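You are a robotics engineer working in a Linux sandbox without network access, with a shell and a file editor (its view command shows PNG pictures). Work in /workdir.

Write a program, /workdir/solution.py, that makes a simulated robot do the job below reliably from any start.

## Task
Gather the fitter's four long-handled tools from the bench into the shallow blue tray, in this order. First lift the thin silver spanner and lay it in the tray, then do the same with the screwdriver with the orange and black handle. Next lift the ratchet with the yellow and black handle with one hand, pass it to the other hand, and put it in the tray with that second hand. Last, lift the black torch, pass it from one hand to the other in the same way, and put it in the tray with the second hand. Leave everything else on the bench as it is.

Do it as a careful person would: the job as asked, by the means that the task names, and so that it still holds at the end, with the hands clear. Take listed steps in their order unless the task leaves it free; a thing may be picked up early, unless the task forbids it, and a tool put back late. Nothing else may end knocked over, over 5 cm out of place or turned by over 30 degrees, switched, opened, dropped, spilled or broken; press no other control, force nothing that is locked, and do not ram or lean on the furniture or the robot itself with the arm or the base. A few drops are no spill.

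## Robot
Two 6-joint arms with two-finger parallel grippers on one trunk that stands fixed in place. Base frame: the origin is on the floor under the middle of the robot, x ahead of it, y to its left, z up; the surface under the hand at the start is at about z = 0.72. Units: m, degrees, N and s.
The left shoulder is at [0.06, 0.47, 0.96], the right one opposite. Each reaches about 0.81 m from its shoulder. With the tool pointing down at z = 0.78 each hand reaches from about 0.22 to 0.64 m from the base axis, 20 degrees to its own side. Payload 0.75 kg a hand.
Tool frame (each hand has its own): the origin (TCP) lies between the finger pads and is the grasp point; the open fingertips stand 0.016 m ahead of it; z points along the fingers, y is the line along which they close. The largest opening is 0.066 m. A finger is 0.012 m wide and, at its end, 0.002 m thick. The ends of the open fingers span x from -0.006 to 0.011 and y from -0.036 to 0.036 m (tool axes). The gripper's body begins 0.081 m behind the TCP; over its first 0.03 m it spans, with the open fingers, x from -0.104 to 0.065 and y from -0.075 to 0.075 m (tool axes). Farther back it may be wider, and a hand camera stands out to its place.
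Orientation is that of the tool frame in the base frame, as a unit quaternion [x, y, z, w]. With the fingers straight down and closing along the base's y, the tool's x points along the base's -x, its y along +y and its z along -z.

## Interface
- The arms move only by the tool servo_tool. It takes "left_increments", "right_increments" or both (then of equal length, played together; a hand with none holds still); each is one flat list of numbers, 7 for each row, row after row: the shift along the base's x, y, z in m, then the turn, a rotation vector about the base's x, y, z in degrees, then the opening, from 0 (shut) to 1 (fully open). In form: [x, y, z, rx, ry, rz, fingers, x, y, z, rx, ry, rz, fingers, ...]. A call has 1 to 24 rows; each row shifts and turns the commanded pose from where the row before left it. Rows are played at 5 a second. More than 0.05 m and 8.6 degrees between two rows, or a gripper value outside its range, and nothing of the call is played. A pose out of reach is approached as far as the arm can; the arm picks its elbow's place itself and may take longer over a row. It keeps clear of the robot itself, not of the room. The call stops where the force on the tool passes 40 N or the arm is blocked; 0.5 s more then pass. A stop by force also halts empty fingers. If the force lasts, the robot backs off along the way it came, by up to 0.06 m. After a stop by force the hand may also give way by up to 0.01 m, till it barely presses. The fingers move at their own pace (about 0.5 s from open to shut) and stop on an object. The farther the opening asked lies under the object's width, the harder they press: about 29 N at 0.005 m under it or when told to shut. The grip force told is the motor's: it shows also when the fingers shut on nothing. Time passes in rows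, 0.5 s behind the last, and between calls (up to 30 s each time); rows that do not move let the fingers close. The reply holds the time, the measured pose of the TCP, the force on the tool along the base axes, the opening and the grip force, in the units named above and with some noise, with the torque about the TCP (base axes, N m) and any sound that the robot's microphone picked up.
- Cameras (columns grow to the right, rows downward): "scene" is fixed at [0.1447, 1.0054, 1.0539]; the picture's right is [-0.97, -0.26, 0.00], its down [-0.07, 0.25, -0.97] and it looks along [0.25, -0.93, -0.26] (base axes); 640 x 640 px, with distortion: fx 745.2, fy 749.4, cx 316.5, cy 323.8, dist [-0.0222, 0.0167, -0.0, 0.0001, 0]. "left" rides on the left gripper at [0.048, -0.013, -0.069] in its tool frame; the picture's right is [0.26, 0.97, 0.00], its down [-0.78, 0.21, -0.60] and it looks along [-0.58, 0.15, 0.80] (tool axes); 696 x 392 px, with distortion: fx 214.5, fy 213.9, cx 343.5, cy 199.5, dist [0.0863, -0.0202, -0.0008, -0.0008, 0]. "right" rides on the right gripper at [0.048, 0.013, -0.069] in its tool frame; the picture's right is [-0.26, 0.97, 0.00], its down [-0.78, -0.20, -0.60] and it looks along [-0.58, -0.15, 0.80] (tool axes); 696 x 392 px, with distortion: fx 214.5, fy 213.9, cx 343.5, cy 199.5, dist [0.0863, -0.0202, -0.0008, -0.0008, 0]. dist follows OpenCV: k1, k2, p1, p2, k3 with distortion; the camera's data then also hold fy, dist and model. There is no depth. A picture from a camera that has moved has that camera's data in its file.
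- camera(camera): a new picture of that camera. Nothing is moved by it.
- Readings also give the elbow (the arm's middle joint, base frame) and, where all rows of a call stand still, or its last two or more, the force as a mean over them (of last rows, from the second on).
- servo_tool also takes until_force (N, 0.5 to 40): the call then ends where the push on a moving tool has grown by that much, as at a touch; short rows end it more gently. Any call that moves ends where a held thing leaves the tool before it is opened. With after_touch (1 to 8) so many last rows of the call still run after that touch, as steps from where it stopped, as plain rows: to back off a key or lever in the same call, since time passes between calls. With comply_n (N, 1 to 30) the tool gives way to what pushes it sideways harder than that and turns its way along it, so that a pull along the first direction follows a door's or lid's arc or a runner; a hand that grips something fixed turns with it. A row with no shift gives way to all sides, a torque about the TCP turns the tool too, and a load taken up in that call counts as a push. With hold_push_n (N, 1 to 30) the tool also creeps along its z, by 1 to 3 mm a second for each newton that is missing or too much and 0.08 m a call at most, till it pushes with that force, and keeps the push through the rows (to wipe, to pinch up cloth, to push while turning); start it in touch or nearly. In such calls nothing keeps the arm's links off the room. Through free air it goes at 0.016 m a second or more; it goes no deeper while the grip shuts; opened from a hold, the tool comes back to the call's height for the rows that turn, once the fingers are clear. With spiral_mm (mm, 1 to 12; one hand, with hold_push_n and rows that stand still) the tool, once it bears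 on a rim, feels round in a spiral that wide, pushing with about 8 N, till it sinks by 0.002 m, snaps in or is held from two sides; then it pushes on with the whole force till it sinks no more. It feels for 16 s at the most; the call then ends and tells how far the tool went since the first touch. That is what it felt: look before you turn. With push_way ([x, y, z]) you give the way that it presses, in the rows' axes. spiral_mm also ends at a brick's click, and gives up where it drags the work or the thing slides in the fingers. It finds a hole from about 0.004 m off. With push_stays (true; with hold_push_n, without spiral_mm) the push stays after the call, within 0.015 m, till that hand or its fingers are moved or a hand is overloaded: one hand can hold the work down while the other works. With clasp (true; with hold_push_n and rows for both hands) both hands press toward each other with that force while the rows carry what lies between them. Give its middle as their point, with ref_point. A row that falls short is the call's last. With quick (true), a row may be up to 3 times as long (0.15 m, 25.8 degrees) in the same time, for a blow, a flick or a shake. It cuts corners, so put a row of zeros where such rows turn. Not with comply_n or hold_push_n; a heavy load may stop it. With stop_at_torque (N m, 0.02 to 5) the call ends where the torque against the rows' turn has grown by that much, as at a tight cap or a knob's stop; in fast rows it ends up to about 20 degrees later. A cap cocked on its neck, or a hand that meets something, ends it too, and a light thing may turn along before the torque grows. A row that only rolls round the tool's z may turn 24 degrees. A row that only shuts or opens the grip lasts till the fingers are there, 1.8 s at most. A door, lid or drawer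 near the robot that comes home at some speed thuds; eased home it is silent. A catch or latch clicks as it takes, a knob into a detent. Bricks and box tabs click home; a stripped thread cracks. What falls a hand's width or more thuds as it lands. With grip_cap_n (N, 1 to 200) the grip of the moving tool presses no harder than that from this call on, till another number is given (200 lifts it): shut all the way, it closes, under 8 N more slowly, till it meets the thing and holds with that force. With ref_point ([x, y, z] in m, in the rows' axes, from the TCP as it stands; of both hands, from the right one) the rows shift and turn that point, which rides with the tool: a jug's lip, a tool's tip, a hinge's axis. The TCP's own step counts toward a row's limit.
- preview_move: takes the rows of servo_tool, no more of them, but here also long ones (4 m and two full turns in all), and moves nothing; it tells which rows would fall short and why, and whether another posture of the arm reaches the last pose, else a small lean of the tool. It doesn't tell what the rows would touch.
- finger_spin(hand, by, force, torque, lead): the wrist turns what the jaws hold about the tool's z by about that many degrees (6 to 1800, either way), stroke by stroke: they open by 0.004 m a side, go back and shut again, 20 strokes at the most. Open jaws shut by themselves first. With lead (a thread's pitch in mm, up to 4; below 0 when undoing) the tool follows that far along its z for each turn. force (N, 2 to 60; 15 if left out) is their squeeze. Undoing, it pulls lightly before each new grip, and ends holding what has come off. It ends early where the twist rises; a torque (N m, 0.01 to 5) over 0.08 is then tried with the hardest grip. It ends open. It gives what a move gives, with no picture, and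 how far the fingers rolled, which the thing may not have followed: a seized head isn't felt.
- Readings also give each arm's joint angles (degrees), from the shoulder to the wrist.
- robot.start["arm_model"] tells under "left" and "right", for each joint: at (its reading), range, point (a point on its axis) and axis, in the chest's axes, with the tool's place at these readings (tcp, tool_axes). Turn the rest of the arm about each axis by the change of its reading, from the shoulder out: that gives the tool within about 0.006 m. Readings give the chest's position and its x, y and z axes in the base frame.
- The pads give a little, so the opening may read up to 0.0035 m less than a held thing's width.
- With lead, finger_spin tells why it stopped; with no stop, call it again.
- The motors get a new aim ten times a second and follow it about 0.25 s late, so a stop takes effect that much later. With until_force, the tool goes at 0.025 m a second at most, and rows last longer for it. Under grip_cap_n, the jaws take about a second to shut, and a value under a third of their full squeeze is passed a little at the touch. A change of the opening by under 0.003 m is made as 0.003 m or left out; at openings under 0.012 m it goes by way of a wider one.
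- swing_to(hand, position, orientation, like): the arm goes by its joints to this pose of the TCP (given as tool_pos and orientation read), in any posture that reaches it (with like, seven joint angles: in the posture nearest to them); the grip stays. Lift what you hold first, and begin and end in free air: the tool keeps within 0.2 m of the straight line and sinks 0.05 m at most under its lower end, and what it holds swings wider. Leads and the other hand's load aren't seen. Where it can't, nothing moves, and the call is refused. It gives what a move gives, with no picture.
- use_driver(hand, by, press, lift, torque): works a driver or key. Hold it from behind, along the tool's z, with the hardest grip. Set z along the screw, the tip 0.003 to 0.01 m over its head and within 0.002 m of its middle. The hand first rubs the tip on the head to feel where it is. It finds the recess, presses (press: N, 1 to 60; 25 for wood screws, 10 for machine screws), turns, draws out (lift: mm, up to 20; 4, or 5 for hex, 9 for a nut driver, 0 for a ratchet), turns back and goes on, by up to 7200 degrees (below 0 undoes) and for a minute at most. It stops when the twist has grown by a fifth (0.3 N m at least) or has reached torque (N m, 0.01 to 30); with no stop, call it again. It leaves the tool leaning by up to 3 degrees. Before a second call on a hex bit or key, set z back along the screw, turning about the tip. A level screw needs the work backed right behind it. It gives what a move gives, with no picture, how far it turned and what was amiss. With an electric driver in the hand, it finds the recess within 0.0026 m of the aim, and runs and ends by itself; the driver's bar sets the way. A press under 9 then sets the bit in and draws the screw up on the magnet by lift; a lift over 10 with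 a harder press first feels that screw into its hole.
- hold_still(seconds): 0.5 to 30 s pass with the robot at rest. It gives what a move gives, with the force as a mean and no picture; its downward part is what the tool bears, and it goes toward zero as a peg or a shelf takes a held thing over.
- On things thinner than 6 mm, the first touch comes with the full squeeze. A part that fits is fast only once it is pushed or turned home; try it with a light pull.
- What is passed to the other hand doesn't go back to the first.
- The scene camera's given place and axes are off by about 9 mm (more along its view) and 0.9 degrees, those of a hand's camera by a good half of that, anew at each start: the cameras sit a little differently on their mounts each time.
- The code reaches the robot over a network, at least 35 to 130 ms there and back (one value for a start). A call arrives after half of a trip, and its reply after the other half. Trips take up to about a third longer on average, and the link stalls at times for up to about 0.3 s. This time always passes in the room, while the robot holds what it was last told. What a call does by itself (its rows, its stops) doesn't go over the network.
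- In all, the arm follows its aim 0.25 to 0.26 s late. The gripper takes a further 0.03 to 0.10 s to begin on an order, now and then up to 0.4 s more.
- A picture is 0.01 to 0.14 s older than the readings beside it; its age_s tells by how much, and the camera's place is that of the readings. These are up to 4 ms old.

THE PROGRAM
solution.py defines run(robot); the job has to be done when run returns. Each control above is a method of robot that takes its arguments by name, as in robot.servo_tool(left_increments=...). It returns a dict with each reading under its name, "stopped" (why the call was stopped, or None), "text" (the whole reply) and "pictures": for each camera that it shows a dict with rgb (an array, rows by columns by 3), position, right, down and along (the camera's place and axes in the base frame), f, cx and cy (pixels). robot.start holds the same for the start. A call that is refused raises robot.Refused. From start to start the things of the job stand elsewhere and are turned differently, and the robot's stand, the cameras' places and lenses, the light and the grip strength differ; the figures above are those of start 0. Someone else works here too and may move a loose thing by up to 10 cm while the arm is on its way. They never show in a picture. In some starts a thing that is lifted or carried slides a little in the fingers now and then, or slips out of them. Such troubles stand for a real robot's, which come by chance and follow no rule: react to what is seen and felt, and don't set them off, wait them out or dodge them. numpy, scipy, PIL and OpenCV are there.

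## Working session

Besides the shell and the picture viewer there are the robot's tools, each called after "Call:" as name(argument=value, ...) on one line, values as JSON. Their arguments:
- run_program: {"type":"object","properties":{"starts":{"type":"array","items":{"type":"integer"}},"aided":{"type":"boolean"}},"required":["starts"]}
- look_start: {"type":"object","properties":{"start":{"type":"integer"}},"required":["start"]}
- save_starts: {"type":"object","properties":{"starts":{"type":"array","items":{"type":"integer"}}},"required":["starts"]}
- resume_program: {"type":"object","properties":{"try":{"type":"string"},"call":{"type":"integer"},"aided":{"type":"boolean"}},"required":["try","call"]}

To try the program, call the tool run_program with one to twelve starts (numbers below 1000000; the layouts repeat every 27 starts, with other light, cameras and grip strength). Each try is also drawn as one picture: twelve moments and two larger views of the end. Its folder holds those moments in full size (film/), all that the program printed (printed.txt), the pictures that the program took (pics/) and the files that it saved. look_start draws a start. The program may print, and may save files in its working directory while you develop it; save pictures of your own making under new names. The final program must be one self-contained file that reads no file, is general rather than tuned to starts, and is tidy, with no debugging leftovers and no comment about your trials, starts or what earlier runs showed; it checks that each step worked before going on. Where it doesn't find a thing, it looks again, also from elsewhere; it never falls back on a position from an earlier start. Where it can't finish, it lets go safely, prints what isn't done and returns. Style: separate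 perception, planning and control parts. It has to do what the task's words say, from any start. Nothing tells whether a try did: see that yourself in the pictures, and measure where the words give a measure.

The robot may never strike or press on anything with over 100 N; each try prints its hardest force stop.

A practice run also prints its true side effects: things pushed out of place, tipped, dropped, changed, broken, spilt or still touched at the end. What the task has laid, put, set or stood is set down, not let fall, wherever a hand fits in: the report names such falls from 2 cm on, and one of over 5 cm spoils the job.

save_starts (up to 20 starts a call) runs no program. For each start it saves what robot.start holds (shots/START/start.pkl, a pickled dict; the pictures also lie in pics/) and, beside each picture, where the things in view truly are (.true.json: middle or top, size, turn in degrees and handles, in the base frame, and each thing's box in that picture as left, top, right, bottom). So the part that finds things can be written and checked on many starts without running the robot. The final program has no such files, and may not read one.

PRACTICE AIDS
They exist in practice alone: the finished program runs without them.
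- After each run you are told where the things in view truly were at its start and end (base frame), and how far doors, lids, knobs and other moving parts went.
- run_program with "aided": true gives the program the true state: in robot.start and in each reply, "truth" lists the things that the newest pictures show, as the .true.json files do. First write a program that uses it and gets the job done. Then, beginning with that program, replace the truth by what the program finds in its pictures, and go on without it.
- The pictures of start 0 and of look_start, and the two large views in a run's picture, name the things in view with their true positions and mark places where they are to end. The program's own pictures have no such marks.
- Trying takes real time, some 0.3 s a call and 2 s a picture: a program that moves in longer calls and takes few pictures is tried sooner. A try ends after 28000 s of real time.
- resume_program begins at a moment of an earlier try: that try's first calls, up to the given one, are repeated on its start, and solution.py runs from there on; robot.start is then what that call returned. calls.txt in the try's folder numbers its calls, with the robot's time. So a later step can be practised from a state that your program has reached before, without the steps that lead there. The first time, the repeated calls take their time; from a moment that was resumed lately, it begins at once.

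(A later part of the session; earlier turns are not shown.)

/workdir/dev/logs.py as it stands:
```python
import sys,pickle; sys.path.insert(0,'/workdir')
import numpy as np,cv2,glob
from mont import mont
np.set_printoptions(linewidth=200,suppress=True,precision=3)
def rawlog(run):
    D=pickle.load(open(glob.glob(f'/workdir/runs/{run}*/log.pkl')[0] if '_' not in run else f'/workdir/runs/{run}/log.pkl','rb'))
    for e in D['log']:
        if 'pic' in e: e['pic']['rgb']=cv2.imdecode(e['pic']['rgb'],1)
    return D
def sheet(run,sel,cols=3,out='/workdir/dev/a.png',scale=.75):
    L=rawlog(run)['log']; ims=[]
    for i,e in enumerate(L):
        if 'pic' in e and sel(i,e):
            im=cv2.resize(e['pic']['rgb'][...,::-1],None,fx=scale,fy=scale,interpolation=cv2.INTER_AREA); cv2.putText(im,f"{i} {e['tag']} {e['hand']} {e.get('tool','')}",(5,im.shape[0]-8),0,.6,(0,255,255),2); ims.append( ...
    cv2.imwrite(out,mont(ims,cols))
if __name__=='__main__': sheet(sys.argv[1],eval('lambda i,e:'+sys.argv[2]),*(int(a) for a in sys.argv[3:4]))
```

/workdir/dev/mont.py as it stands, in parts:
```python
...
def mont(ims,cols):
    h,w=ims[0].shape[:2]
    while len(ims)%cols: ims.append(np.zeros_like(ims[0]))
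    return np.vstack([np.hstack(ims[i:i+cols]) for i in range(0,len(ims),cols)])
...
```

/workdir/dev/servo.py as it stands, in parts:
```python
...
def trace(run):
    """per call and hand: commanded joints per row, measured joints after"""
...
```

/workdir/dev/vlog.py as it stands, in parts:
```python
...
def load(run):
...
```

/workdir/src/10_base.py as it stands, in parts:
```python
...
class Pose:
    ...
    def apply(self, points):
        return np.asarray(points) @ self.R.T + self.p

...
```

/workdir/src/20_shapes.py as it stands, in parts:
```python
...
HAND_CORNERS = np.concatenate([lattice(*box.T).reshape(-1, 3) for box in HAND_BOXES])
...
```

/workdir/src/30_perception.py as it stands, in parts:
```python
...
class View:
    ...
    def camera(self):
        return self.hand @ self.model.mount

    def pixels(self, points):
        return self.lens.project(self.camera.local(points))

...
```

View /workdir/dev/a.png

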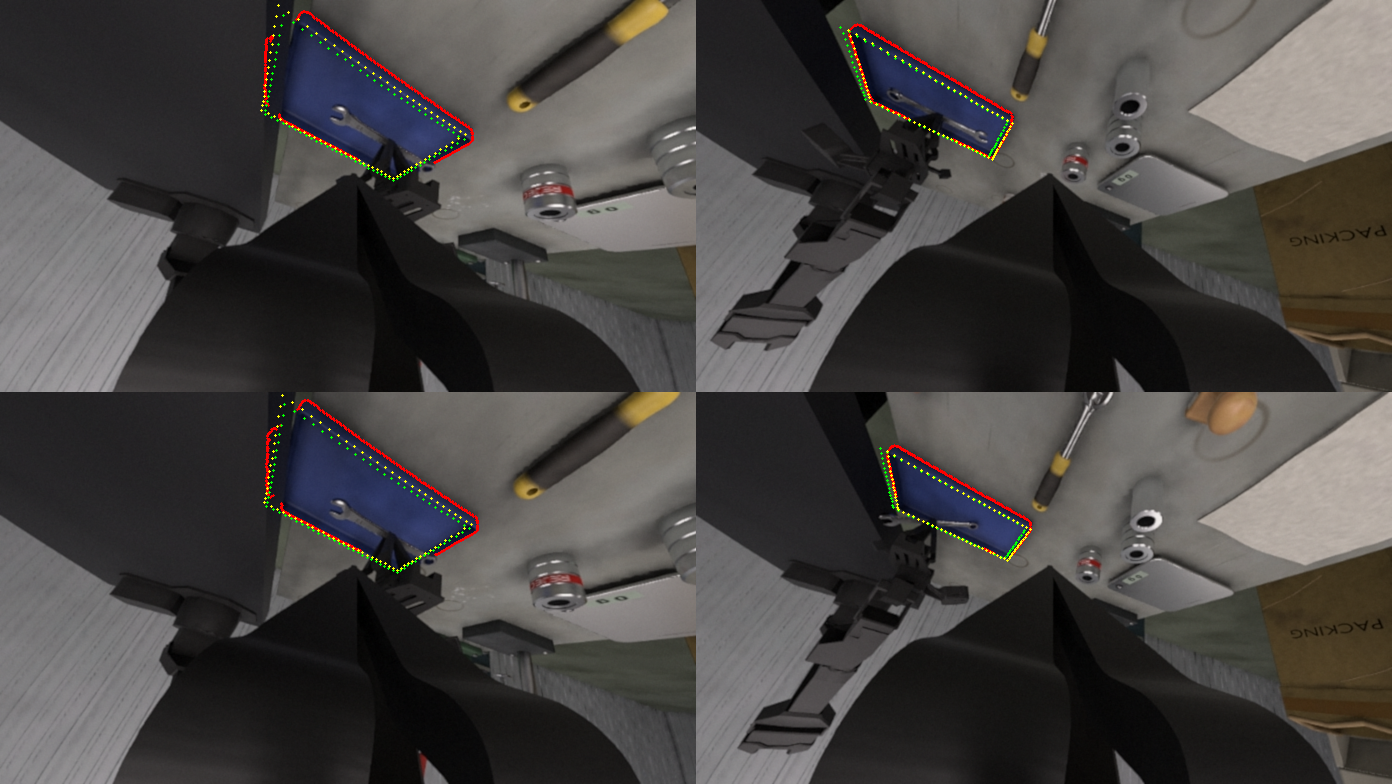

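```bash
cd /workdir && cat dev/exp_body.py; head -c 1800 runs/012_start0/printed.txt; cd dev; python3 - <<'E'
from servo import *
for c in trace('017_start22'):
    if c['i'] in(125,126,135,136,145,146) and c['h']=='left':
        m=c['m']; P=m.apply(HAND_CORNERS); k=P[:,2]<.88; j=P[k][:,0].argmin(); print(c['i'],m.p,c['rows'][-1].p,'corner',P[k][j],HAND_CORNERS[k][j],[l for l in c['text'].split('\n') if not l.startswith(('left_','right','time','chest'))])
E
```

```text
import re,pickle
def run(robot):
    A=Arms(robot); h='right'; now=A.told(h); out=[]
    for yaw,roll in ((0,0),(175,0),(90,0),(-90,0),(0,85),(180,85)):
        for z in ((.74,.80,.87,.95) if roll==0 else (.87,.92)):
            line=[]
            for y in (0,.15,.3,.45):
                if roll and y>.15: continue
                g=free_pose(.40,y,z,h,yaw*DEG,roll*DEG); w=way(h,[now,g],[0,1]); w=[w[int(len(w)*k/4)-1] for k in (1,2,3)]+[g]
                rows=[]; b=now
                for p in w: rows.append(np.r_[b.step_to(p)/[1,1,1,DEG,DEG,DEG],1]); b=p
                rows+=[np.r_[-.015,0,0,0,0,0,1]]*20
                t=robot.preview_move(right_increments=np.ravel(rows).tolist())['text']
                m=[(int(a),b) for a,b in re.findall(r'row (\d+): ([^;)]*)',t)]
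                m=[(a,b) for a,b in m if a>4]
                line.append(f"{.40-.015*(m[0][0]-4):.3f}{'B' if 'body' in m[0][1] else m[0][1][:18]}" if m else 'ok')
                out.append((yaw,roll,z,y,t))
            print(yaw,roll,z,line)
    print(out[5][-1][:700]); pickle.dump(out,open('out.pkl','wb'))
0 0 0.74 ['0.235B', '0.235B', '0.235B', '0.235B']
0 0 0.8 ['0.190B', '0.190B', '0.190B', '0.220B']
0 0 0.87 ['ok', 'ok', 'ok', '0.175B']
0 0 0.95 ['ok', 'ok', 'ok', '0.115B']
175 0 0.74 ['0.205B', '0.205B', '0.205B', 'ok']
175 0 0.8 ['0.190B', '0.190B', '0.190B', 'ok']
175 0 0.87 ['ok', 'ok', 'ok', 'ok']
175 0 0.95 ['ok', 'ok', 'ok', 'ok']
90 0 0.74 ['0.250B', '0.250B', '0.250B', '0.250B']
90 0 0.8 ['0.220B', '0.220B', '0.220B', '0.235B']
90 0 0.87 ['ok', 'ok', 'ok', '0.190B']
90 0 0.95 ['ok', 'ok', 'ok', '0.145B']
-90 0 0.74 ['0.235B', '0.235B', '0.235B', '0.235B']
-90 0 0.8 ['0.220B', '0.220B', '0.220B', '0.220B']
-90 0 0.87 ['ok', 'ok', 'ok', '0.190B']
-90 0 0.95 ['ok', 'ok', 'ok', '0.145B']
0 85 0.87 ['0.190B', '0.190B']
0 85 0.92 ['ok', 'ok']
180 85 0.87 ['0.190B', '0.190B']
180 85 0.92 ['ok', 'ok']
right hand would fall short: row 18, 19, 20, 21, 22, 23, 24 (row 18: the arm would meet the robot's body; short by 0.005 m and 0.0 degrees; no clear posture reaches the last pose from here)
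125 [0.238 0.205 0.751] [0.239 0.199 0.738] corner [0.175 0.216 0.845] [ 0.028  0.075 -0.081] ["left hand out of reach, approached as far as the arm can: row 2 (row 2: the arm would meet the robot's body; short by 0.005 m and 0.0 degrees)", "left joints allow a turn about the tool's z of: [170.0, -10.0]"]
126 [0.238 0.205 0.75 ] [0.239 0.196 0.729] corner [0.175 0.216 0.845] [ 0.028  0.075 -0.081] ["left hand out of reach, approached as far as the arm can: row 1 (row 1: the arm would meet the robot's body; short by 0.004 m and 0.0 degrees)", "left joints allow a turn about the tool's z of: [170.0, -10.0]"]
135 [0.239 0.203 0.751] [0.239 0.194 0.721] corner [0.176 0.214 0.844] [ 0.028  0.075 -0.081] ["left hand out of reach, approached as far as the arm can: row 2 (row 2: the arm would meet the robot's body; short by 0.004 m and 0.0 degrees)", "left joints allow a turn about the tool's z of: [170.0, -10.0]"]
136 [0.239 0.204 0.751] [0.239 0.192 0.713] corner [0.175 0.214 0.844] [ 0.028  0.075 -0.081] ["left hand out of reach, approached as far as the arm can: row 1 (row 1: the arm would meet the robot's body; short by 0.004 m and 0.0 degrees)", "left joints allow a turn about the tool's z of: [170.0, -10.0]"]
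145 [0.239 0.201 0.743] [0.24  0.186 0.706] corner [0.176 0.212 0.837] [ 0.028  0.075 -0.081] ["left joints allow a turn about the tool's z of: [260.0, -80.0]"]
146 [0.24  0.201 0.743] [0.237 0.19  0.705] corner [0.176 0.212 0.836] [ 0.028  0.075 -0.081] ["left hand out of reach, approached as far as the arm can: row 1 (row 1: the arm would meet the robot's body; short by 0.004 m and 0.0 degrees)", "left joints allow a turn about the tool's z of: [170.0, -50.0]"]
```

```bash
cd /workdir/dev && python3 - <<'E'
from vlog import *
ims=[]
for run,ks in (('017_start22',(60,65)),('016_start15',None)):
    D,M,E,tray=load(run)
    L=[e for e in E if (e['k'] in ks if ks else e['tag']=='tray_views')]
    if not ks: L=[L[0],L[2]]
    for e in L:
        v=e['view']; im=np.clip(v.rgb[...,::-1]*1.8,0,255).astype(np.uint8)
        for x,z,c in((.175,.83,(0,0,255)),(.175,.80,(0,255,0)),(.175,.77,(0,255,255)),(.16,.83,(255,0,255))):
            for p in v.pixels(np.array([[x,y,z] for y in np.arange(-.6,.6,.02)])): cv2.circle(im,tuple(int(a) for a in p),1,c,-1)
        ims.append(im); print(v.camera.p)
cv2.imwrite('a.png',mont(ims,2))
E
```

```text
[0.236 0.184 0.984]
[0.437 0.341 1.042]
[0.364 0.128 1.084]
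[0.411 0.342 0.95 ]
```

View /workdir/dev/a.png

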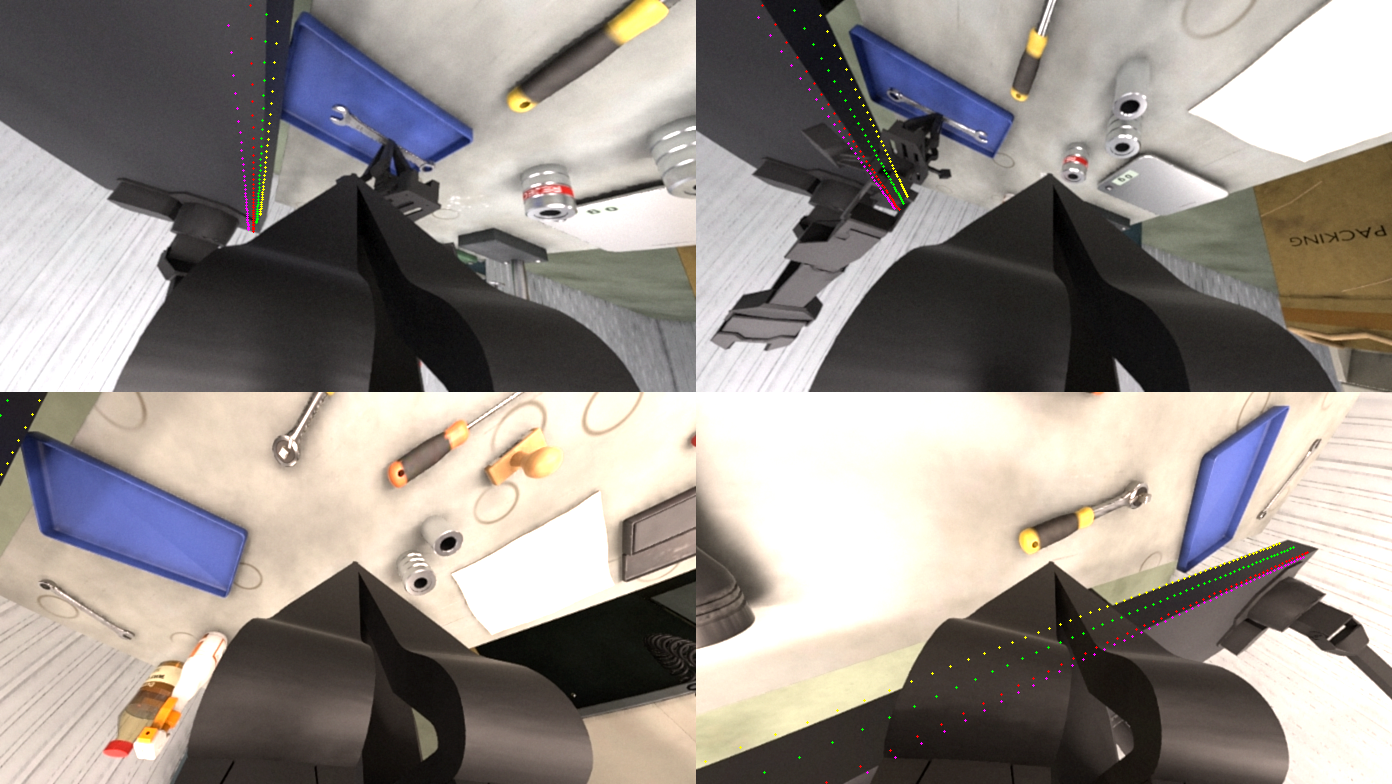

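```bash
cd /workdir && ls && wc -l src/*.py && cat build.sh
```

```text
build.sh
dev
pics
runs
shots
solution.py
src
src_bak5
start0
  161 src/10_base.py
  168 src/20_shapes.py
  460 src/30_perception.py
  221 src/40_tools.py
  477 src/50_planning.py
  174 src/60_control.py
  443 src/70_job.py
 2104 total
#!/bin/sh
# usage: build.sh [extra file appended]
cd /workdir; python3 - "$@" <<'P'
import glob,sys
parts=[open(f).read().strip('\n') for f in sorted(glob.glob('src/*.py'))+sys.argv[1:]]
open('solution.py','w').write('\n\n\n'.join(parts)+'\n')
P
python3 -c "import solution"
```

```bash
cd /workdir && cat src/10_base.py src/20_shapes.py
```

```text
"""Gather the spanner, screwdriver, ratchet and torch into the blue tray.

The arms' readings are off by constant joint offsets, so the program first calibrates both
arms and their cameras against the fingertips and the tray.  It then fetches the tools one
by one, looking again before every grasp, pass and set-down and checking each afterwards.

Parts: geometry, known shapes, perception, planning, control, the job.
Lengths are in metres and angles in radians; poses are in the base frame unless named otherwise.
"""
import copy
import itertools
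from dataclasses import dataclass, replace
from functools import cached_property

import cv2
import numpy as np
from scipy import ndimage, optimize
from scipy.spatial.transform import Rotation


# ======================================================================================
# Geometry
# ======================================================================================

DEG = np.pi / 180
UP = np.array([0.0, 0.0, 1.0])
HANDS = ("left", "right")
SIDE = {"left": 1, "right": -1}
OTHER = {"left": "right", "right": "left"}
DOWNWARD = np.diag([-1.0, 1.0, -1.0])


def rot_x(angle):
    c, s = np.cos(angle), np.sin(angle)
    return np.array([[1, 0, 0], [0, c, -s], [0, s, c]])


def rot_y(angle):
    c, s = np.cos(angle), np.sin(angle)
    return np.array([[c, 0, s], [0, 1, 0], [-s, 0, c]])


def rot_z(angle):
    c, s = np.cos(angle), np.sin(angle)
    return np.array([[c, -s, 0], [s, c, 0], [0, 0, 1]])


def rotation(vector):
    return cv2.Rodrigues(np.array(vector, float))[0]


def rotation_vector(matrix):
    skew = (matrix - matrix.T)[[2, 0, 1], [1, 2, 0]] / 2
    sine = np.linalg.norm(skew)
    return skew * np.arctan2(sine, (np.trace(matrix) - 1) / 2) / max(sine, 1e-12)


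def quaternion_matrix(quaternion):
    x, y, z, w = np.array(quaternion) / np.linalg.norm(quaternion)
    cross = np.array([[0, -z, y], [z, 0, -x], [-y, x, 0]])
    return np.eye(3) + 2 * w * cross + 2 * cross @ cross


def unit(vectors):
    return vectors / np.maximum(np.linalg.norm(vectors, axis=-1, keepdims=True), 1e-12)


def ramp(value, zero, one):
    return np.clip((value - zero) / (one - zero), 0, 1)


def lattice(*axes):
    return np.stack(np.meshgrid(*axes, indexing="ij"), -1)


class Pose:
    """A rigid placement: position p and axes R (as columns)."""

    def __init__(self, p=(0, 0, 0), R=None):
        self.p = np.array(p, float)
        self.R = np.eye(3) if R is None else np.array(R, float)

    def __matmul__(self, other):
        return Pose(self.p + self.R @ other.p, self.R @ other.R)

    def inv(self):
        return Pose(-self.R.T @ self.p, self.R.T)

    def apply(self, points):
        return np.asarray(points) @ self.R.T + self.p

    def local(self, points):
        return (np.asarray(points) - self.p) @ self.R

    def shifted(self, shift):
        return Pose(self.p + shift, self.R)

    def nudged(self, step):
        """Shifted by step[:3] and turned in place by the rotation vector step[3:]."""
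        return Pose(self.p + step[:3], rotation(step[3:]) @ self.R)

    def step_to(self, other):
        return np.r_[other.p - self.p, rotation_vector(other.R @ self.R.T)]

    def gap(self, other):
        """Distance and angle to another pose."""
        step = self.step_to(other)
        return np.linalg.norm(step[:3]), np.linalg.norm(step[3:])

    @property
    def yaw(self):
        return np.arctan2(self.R[1, 0], self.R[0, 0])


SHOULDER = {hand: np.array([0.06, 0.47 * SIDE[hand], 0.96]) for hand in HANDS}
UPPER_ARM, FOREARM, WRIST_TO_TCP, ELBOW_CRANK = 0.3059, 0.300, 0.1997, 11.31 * DEG
FLANGE = np.array([[0.0, 0, 1], [0, 1, 0], [-1, 0, 0]])
JOINT_RANGE = np.array([[-175, 175], [-104, 70], [11, 178], [-175, 175], [0, 126],
                        [-175, 175]]) * DEG


def joints_of(hand, reading):
    """The six moving joints of a reading, with the same senses for both arms."""
    joints = np.array(reading[hand + "_joint angles"])[[0, 1, 3, 4, 5, 6]] * DEG
    return joints * [-1, 1, 1, -1, 1, -1] if hand == "left" else joints


def forward(hand, q):
    waist = rot_z(q[0])
    elbow = SHOULDER[hand] + waist @ rot_y(q[1] + ELBOW_CRANK)[:, 2] * UPPER_ARM
    forearm = waist @ rot_y(q[1] + q[2] - np.pi / 2)
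    axes = forearm @ rot_x(q[3]) @ rot_y(q[4]) @ rot_x(q[5]) @ FLANGE
    return Pose(elbow + forearm[:, 0] * FOREARM + axes[:, 2] * WRIST_TO_TCP, axes)


def reach(hand, point):
    """Level distance from the shoulder to a point."""
    return np.linalg.norm((point - SHOULDER[hand])[:2])


def arm_line(hand, pose):
    """The vector from the shoulder to the wrist."""
    return pose.p - pose.R[:, 2] * WRIST_TO_TCP - SHOULDER[hand]


def stretch(hand, pose):
    return np.linalg.norm(arm_line(hand, pose))


def inverse(hand, pose):
    """Joints for a pose, elbow up; for a pose out of reach, those of the nearest one."""
    wrist = arm_line(hand, pose)
    d = np.clip(np.linalg.norm(wrist), 0.05, UPPER_ARM + FOREARM - 1e-4)
    rise = np.arccos((UPPER_ARM**2 + d * d - FOREARM**2) / (2 * UPPER_ARM * d))
    bend = np.arccos((d * d - UPPER_ARM**2 - FOREARM**2) / (2 * UPPER_ARM * FOREARM))
    waist = np.arctan2(wrist[1], wrist[0])
    shoulder = np.arctan2(np.hypot(wrist[0], wrist[1]), wrist[2]) - rise - ELBOW_CRANK
    elbow = bend + ELBOW_CRANK
    m = (rot_z(waist) @ rot_y(shoulder + elbow - np.pi / 2)).T @ pose.R @ FLANGE.T
    return np.array([waist, shoulder, elbow, np.arctan2(m[1, 0], -m[2, 0]),
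                     np.arccos(np.clip(m[0, 0], -1, 1)), np.arctan2(m[0, 1], m[0, 2])])
# ======================================================================================
# Known shapes
# ======================================================================================

BENCH = 0.72
WORK_ZONE = ((0.14, 0.72), (-0.68, 0.82))
MID_ZONE = ((0.28, 0.66), (-0.5, 0.66))
TRAY_HALF = np.array([0.13, 0.075])
TRAY_RIM, TRAY_FLOOR, TRAY_WALL, TRAY_CORNER = 0.022, 0.002, 0.003, 0.008
LOW_POST, TALL_POST = 0.08, 0.22
FULL_OPENING = 0.066
FINGERTIP = 0.016
HAND_BOXES = np.array([[[-0.028, -0.075, -0.125], [0.028, 0.075, -0.081]],
                       [[-0.104, -0.03, -0.135], [0.0, 0.03, -0.081]],
                       [[0.0, -0.03, -0.11], [0.065, 0.03, -0.062]],
                       [[-0.045, -0.045, -0.26], [0.045, 0.045, -0.11]]])
HAND_CORNERS = np.concatenate([lattice(*box.T).reshape(-1, 3) for box in HAND_BOXES])
HAND_BODY = np.array([[0, -0.05, -0.105, 0.035], [0, 0.05, -0.105, 0.035], [0, 0, -0.11, 0.045],
                      [0.04, 0, -0.087, 0.034], [-0.075, 0, -0.108, 0.037], [0, 0, -0.16, 0.05],
                      [0, 0, -0.21, 0.05]])
NO_BALLS = np.zeros((0, 4))
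TRUNK = np.concatenate(
    [lattice([x], np.arange(-0.6, 0.61, 0.04), [z], [0.05]).reshape(-1, 4)
     for x, z in ((0.145, 0.74), (0.145, 0.8), (0.08, 0.8))]
    + [lattice([0.06], [-0.47, 0.47], [0.86, 0.94, 1.02], [0.095]).reshape(-1, 4)])


@dataclass(frozen=True)
class Tool:
    """A long thing.  Its frame: x along it towards the working end, z up when it lies."""
    name: str
    outline: tuple      # (x, half width) along it
    bands: tuple        # (from x, to x, look)
    full_agreement: float   # how well a clear picture of it matches the outline and the bands
    height: float       # of its axis above what it lies on, at x = 0
    slope: float        # of its axis when it lies
    balance: float      # x at which one hand alone holds it best
    grip_range: tuple   # between these x it can be held
    pass_grips: tuple   # x of the giving and of the taking hand; empty if it can't be passed
    must_pass: bool = False
    flat: bool = False

    def half_width(self, x):
        return np.interp(x, *zip(*self.outline))

    def half_height(self, x):
        width = self.half_width(x)
        if self.flat:
            return np.minimum(width, self.height)
        return np.minimum(width, self.height + self.slope * np.asarray(x))

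    def can_be_held_at(self, x):
        return self.grip_range[0] <= x <= self.grip_range[1]

    @property
    def half_length(self):
        return self.outline[-1][0]

    def lying(self, x, y, yaw, support=BENCH):
        return Pose([x, y, support + self.height], rot_z(yaw) @ rot_y(-self.slope))

    def spine(self, spacing=0.01):
        """Points along the axis, in the tool's frame."""
        x = np.linspace(-1, 1, int(2 * self.half_length / spacing) + 1) * self.half_length
        return np.c_[x, 0 * x, 0 * x]

    def ends(self, pose):
        return pose.apply(np.outer([-1, 1], [self.half_length, 0, 0]))

    def balls(self, pose):
        """Its bulk at a pose, as rows of x, y, z and radius."""
        spine = self.spine()
        return np.c_[pose.apply(spine), self.half_height(spine[:, 0])]


SPANNER = Tool(
    "spanner",
    outline=((-0.087, 0.003), (-0.083, 0.009), (-0.076, 0.011), (-0.069, 0.009),
             (-0.062, 0.0066), (0.0, 0.006), (0.045, 0.0066), (0.06, 0.008), (0.066, 0.012),
             (0.074, 0.0146), (0.082, 0.013), (0.087, 0.008)),
    bands=((-0.087, -0.03, "steel"), (-0.03, 0.03, "steel"), (0.03, 0.087, "steel")),
    full_agreement=0.5, height=0.004, slope=0.0, balance=0.003, grip_range=(-0.04, 0.04),
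    pass_grips=(), flat=True)
SCREWDRIVER = Tool(
    "screwdriver",
    outline=((-0.102, 0.005), (-0.1, 0.01), (-0.096, 0.0145), (-0.088, 0.017), (-0.078, 0.017),
             (-0.05, 0.016), (-0.033, 0.0135), (-0.023, 0.0118), (-0.007, 0.0132),
             (-0.001, 0.01), (0.001, 0.003), (0.095, 0.003), (0.102, 0.001)),
    bands=((-0.102, -0.08, "orange"), (-0.08, -0.023, "dark"), (-0.023, 0.0, "orange"),
           (0.001, 0.102, "steel")),
    full_agreement=0.62, height=0.012, slope=-0.04, balance=-0.045, grip_range=(-0.085, -0.006),
    pass_grips=(-0.064, -0.028))
RATCHET = Tool(
    "ratchet",
    outline=((-0.0995, 0.004), (-0.097, 0.009), (-0.093, 0.0128), (-0.084, 0.015),
             (-0.05, 0.014), (-0.035, 0.0127), (-0.021, 0.0108), (0.0, 0.0113), (0.005, 0.009),
             (0.0065, 0.0052), (0.05, 0.0056), (0.066, 0.0075), (0.072, 0.013), (0.083, 0.0165),
             (0.094, 0.0125), (0.0995, 0.004)),
    bands=((-0.0995, -0.079, "yellow"), (-0.079, -0.021, "dark"), (-0.021, 0.005, "yellow"),
           (0.0065, 0.0995, "steel")),
    full_agreement=0.61, height=0.012, slope=0.0, balance=0.043, grip_range=(0.015, 0.062),
    pass_grips=(0.02, 0.05), must_pass=True)
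TORCH = Tool(
    "torch",
    outline=((-0.0835, 0.013), (-0.08, 0.0142), (0.02, 0.0142), (0.043, 0.022),
             (0.0835, 0.022)),
    bands=((-0.0835, -0.03, "dark"), (-0.03, 0.025, "dark"), (0.025, 0.0835, "dark")),
    full_agreement=0.55, height=0.0193, slope=0.06, balance=-0.005, grip_range=(-0.045, 0.02),
    pass_grips=(0.012, -0.021), must_pass=True)
TOOLS = (SPANNER, SCREWDRIVER, RATCHET, TORCH)


def finger_planes(opening, side, margin):
    """Normals and offsets of the half-spaces that enclose one finger, in the hand's frame."""
    inner = opening / 2
    planes = np.array([
        (0, -side, 0, -inner), (0, side, 0, inner + 0.03), (0, 0, 1, FINGERTIP),
        (0, 0, -1, 0.09), (1, 0, 0, 0.033), (-1, 0, 0, 0.029),
        (1, 0, 0.42, 0.0075 + 0.42 * FINGERTIP), (-1, 0, 0.42, 0.003 + 0.42 * FINGERTIP),
        (0, side, 0.45, inner + 0.002 + 0.45 * FINGERTIP)])
    return planes[:, :3], planes[:, 3] + margin


def hand_balls(pose, opening):
    """A hand's bulk, as rows of x, y, z and radius."""
    back = np.arange(0.005, 0.09, 0.006)
    radius = np.minimum(0.0048 + 0.39 * back, 0.03)
    fingers = [np.c_[0.002 + 0 * back, side * opening / 2 + 0 * back, FINGERTIP - back, radius]
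               for side in (-1, 1)]
    balls = np.r_[fingers[0], fingers[1], HAND_BODY]
    return np.c_[pose.apply(balls[:, :3]), balls[:, 3]]


def padded(balls, margin):
    return balls + [0, 0, 0, margin]


def fingertip_edges(opening, side):
    """The three outline edges of a fingertip that its hand's camera sees, as rows of points."""
    inner = side * (opening / 2 + 0.0005)
    back = np.linspace(0.002, 0.016, 8)[:, None]
    near, far = np.array([0.0078, inner, FINGERTIP]), np.array([-0.003, inner, FINGERTIP])
    return (near + [0, side * 0.001, 0] + back * [0.21, side * 0.44, -1],
            near + (far - near) * np.linspace(0.2, 0.8, 8)[:, None],
            far + back * [-0.19, 0, -1])


def tray_distance(points, inset=0.0):
    """Signed distance of points (in the tray's frame) from its outline; inside is negative."""
    beyond = np.abs(points[..., :2]) - (TRAY_HALF - inset - TRAY_CORNER)
    return (np.linalg.norm(np.maximum(beyond, 0), axis=-1) + np.minimum(beyond.max(-1), 0)
            - TRAY_CORNER)


def round_tray(tray, outset, height, radius):
    """Balls along the tray's outline, moved outwards by outset."""
    x, y = TRAY_HALF + outset
    ring = np.r_[lattice(np.linspace(-x, x, 27), [-y, y], [height]).reshape(-1, 3),
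                 lattice([-x, x], np.linspace(-y, y, 16), [height]).reshape(-1, 3)]
    return np.c_[tray.apply(ring), np.full(len(ring), radius)]


def tray_rim(tray):
    return round_tray(tray, -TRAY_WALL / 2, TRAY_RIM - 0.003, 0.003)


def tray_shadow(tray):
    return round_tray(tray, 0.006, 0.0, 0.009)
```

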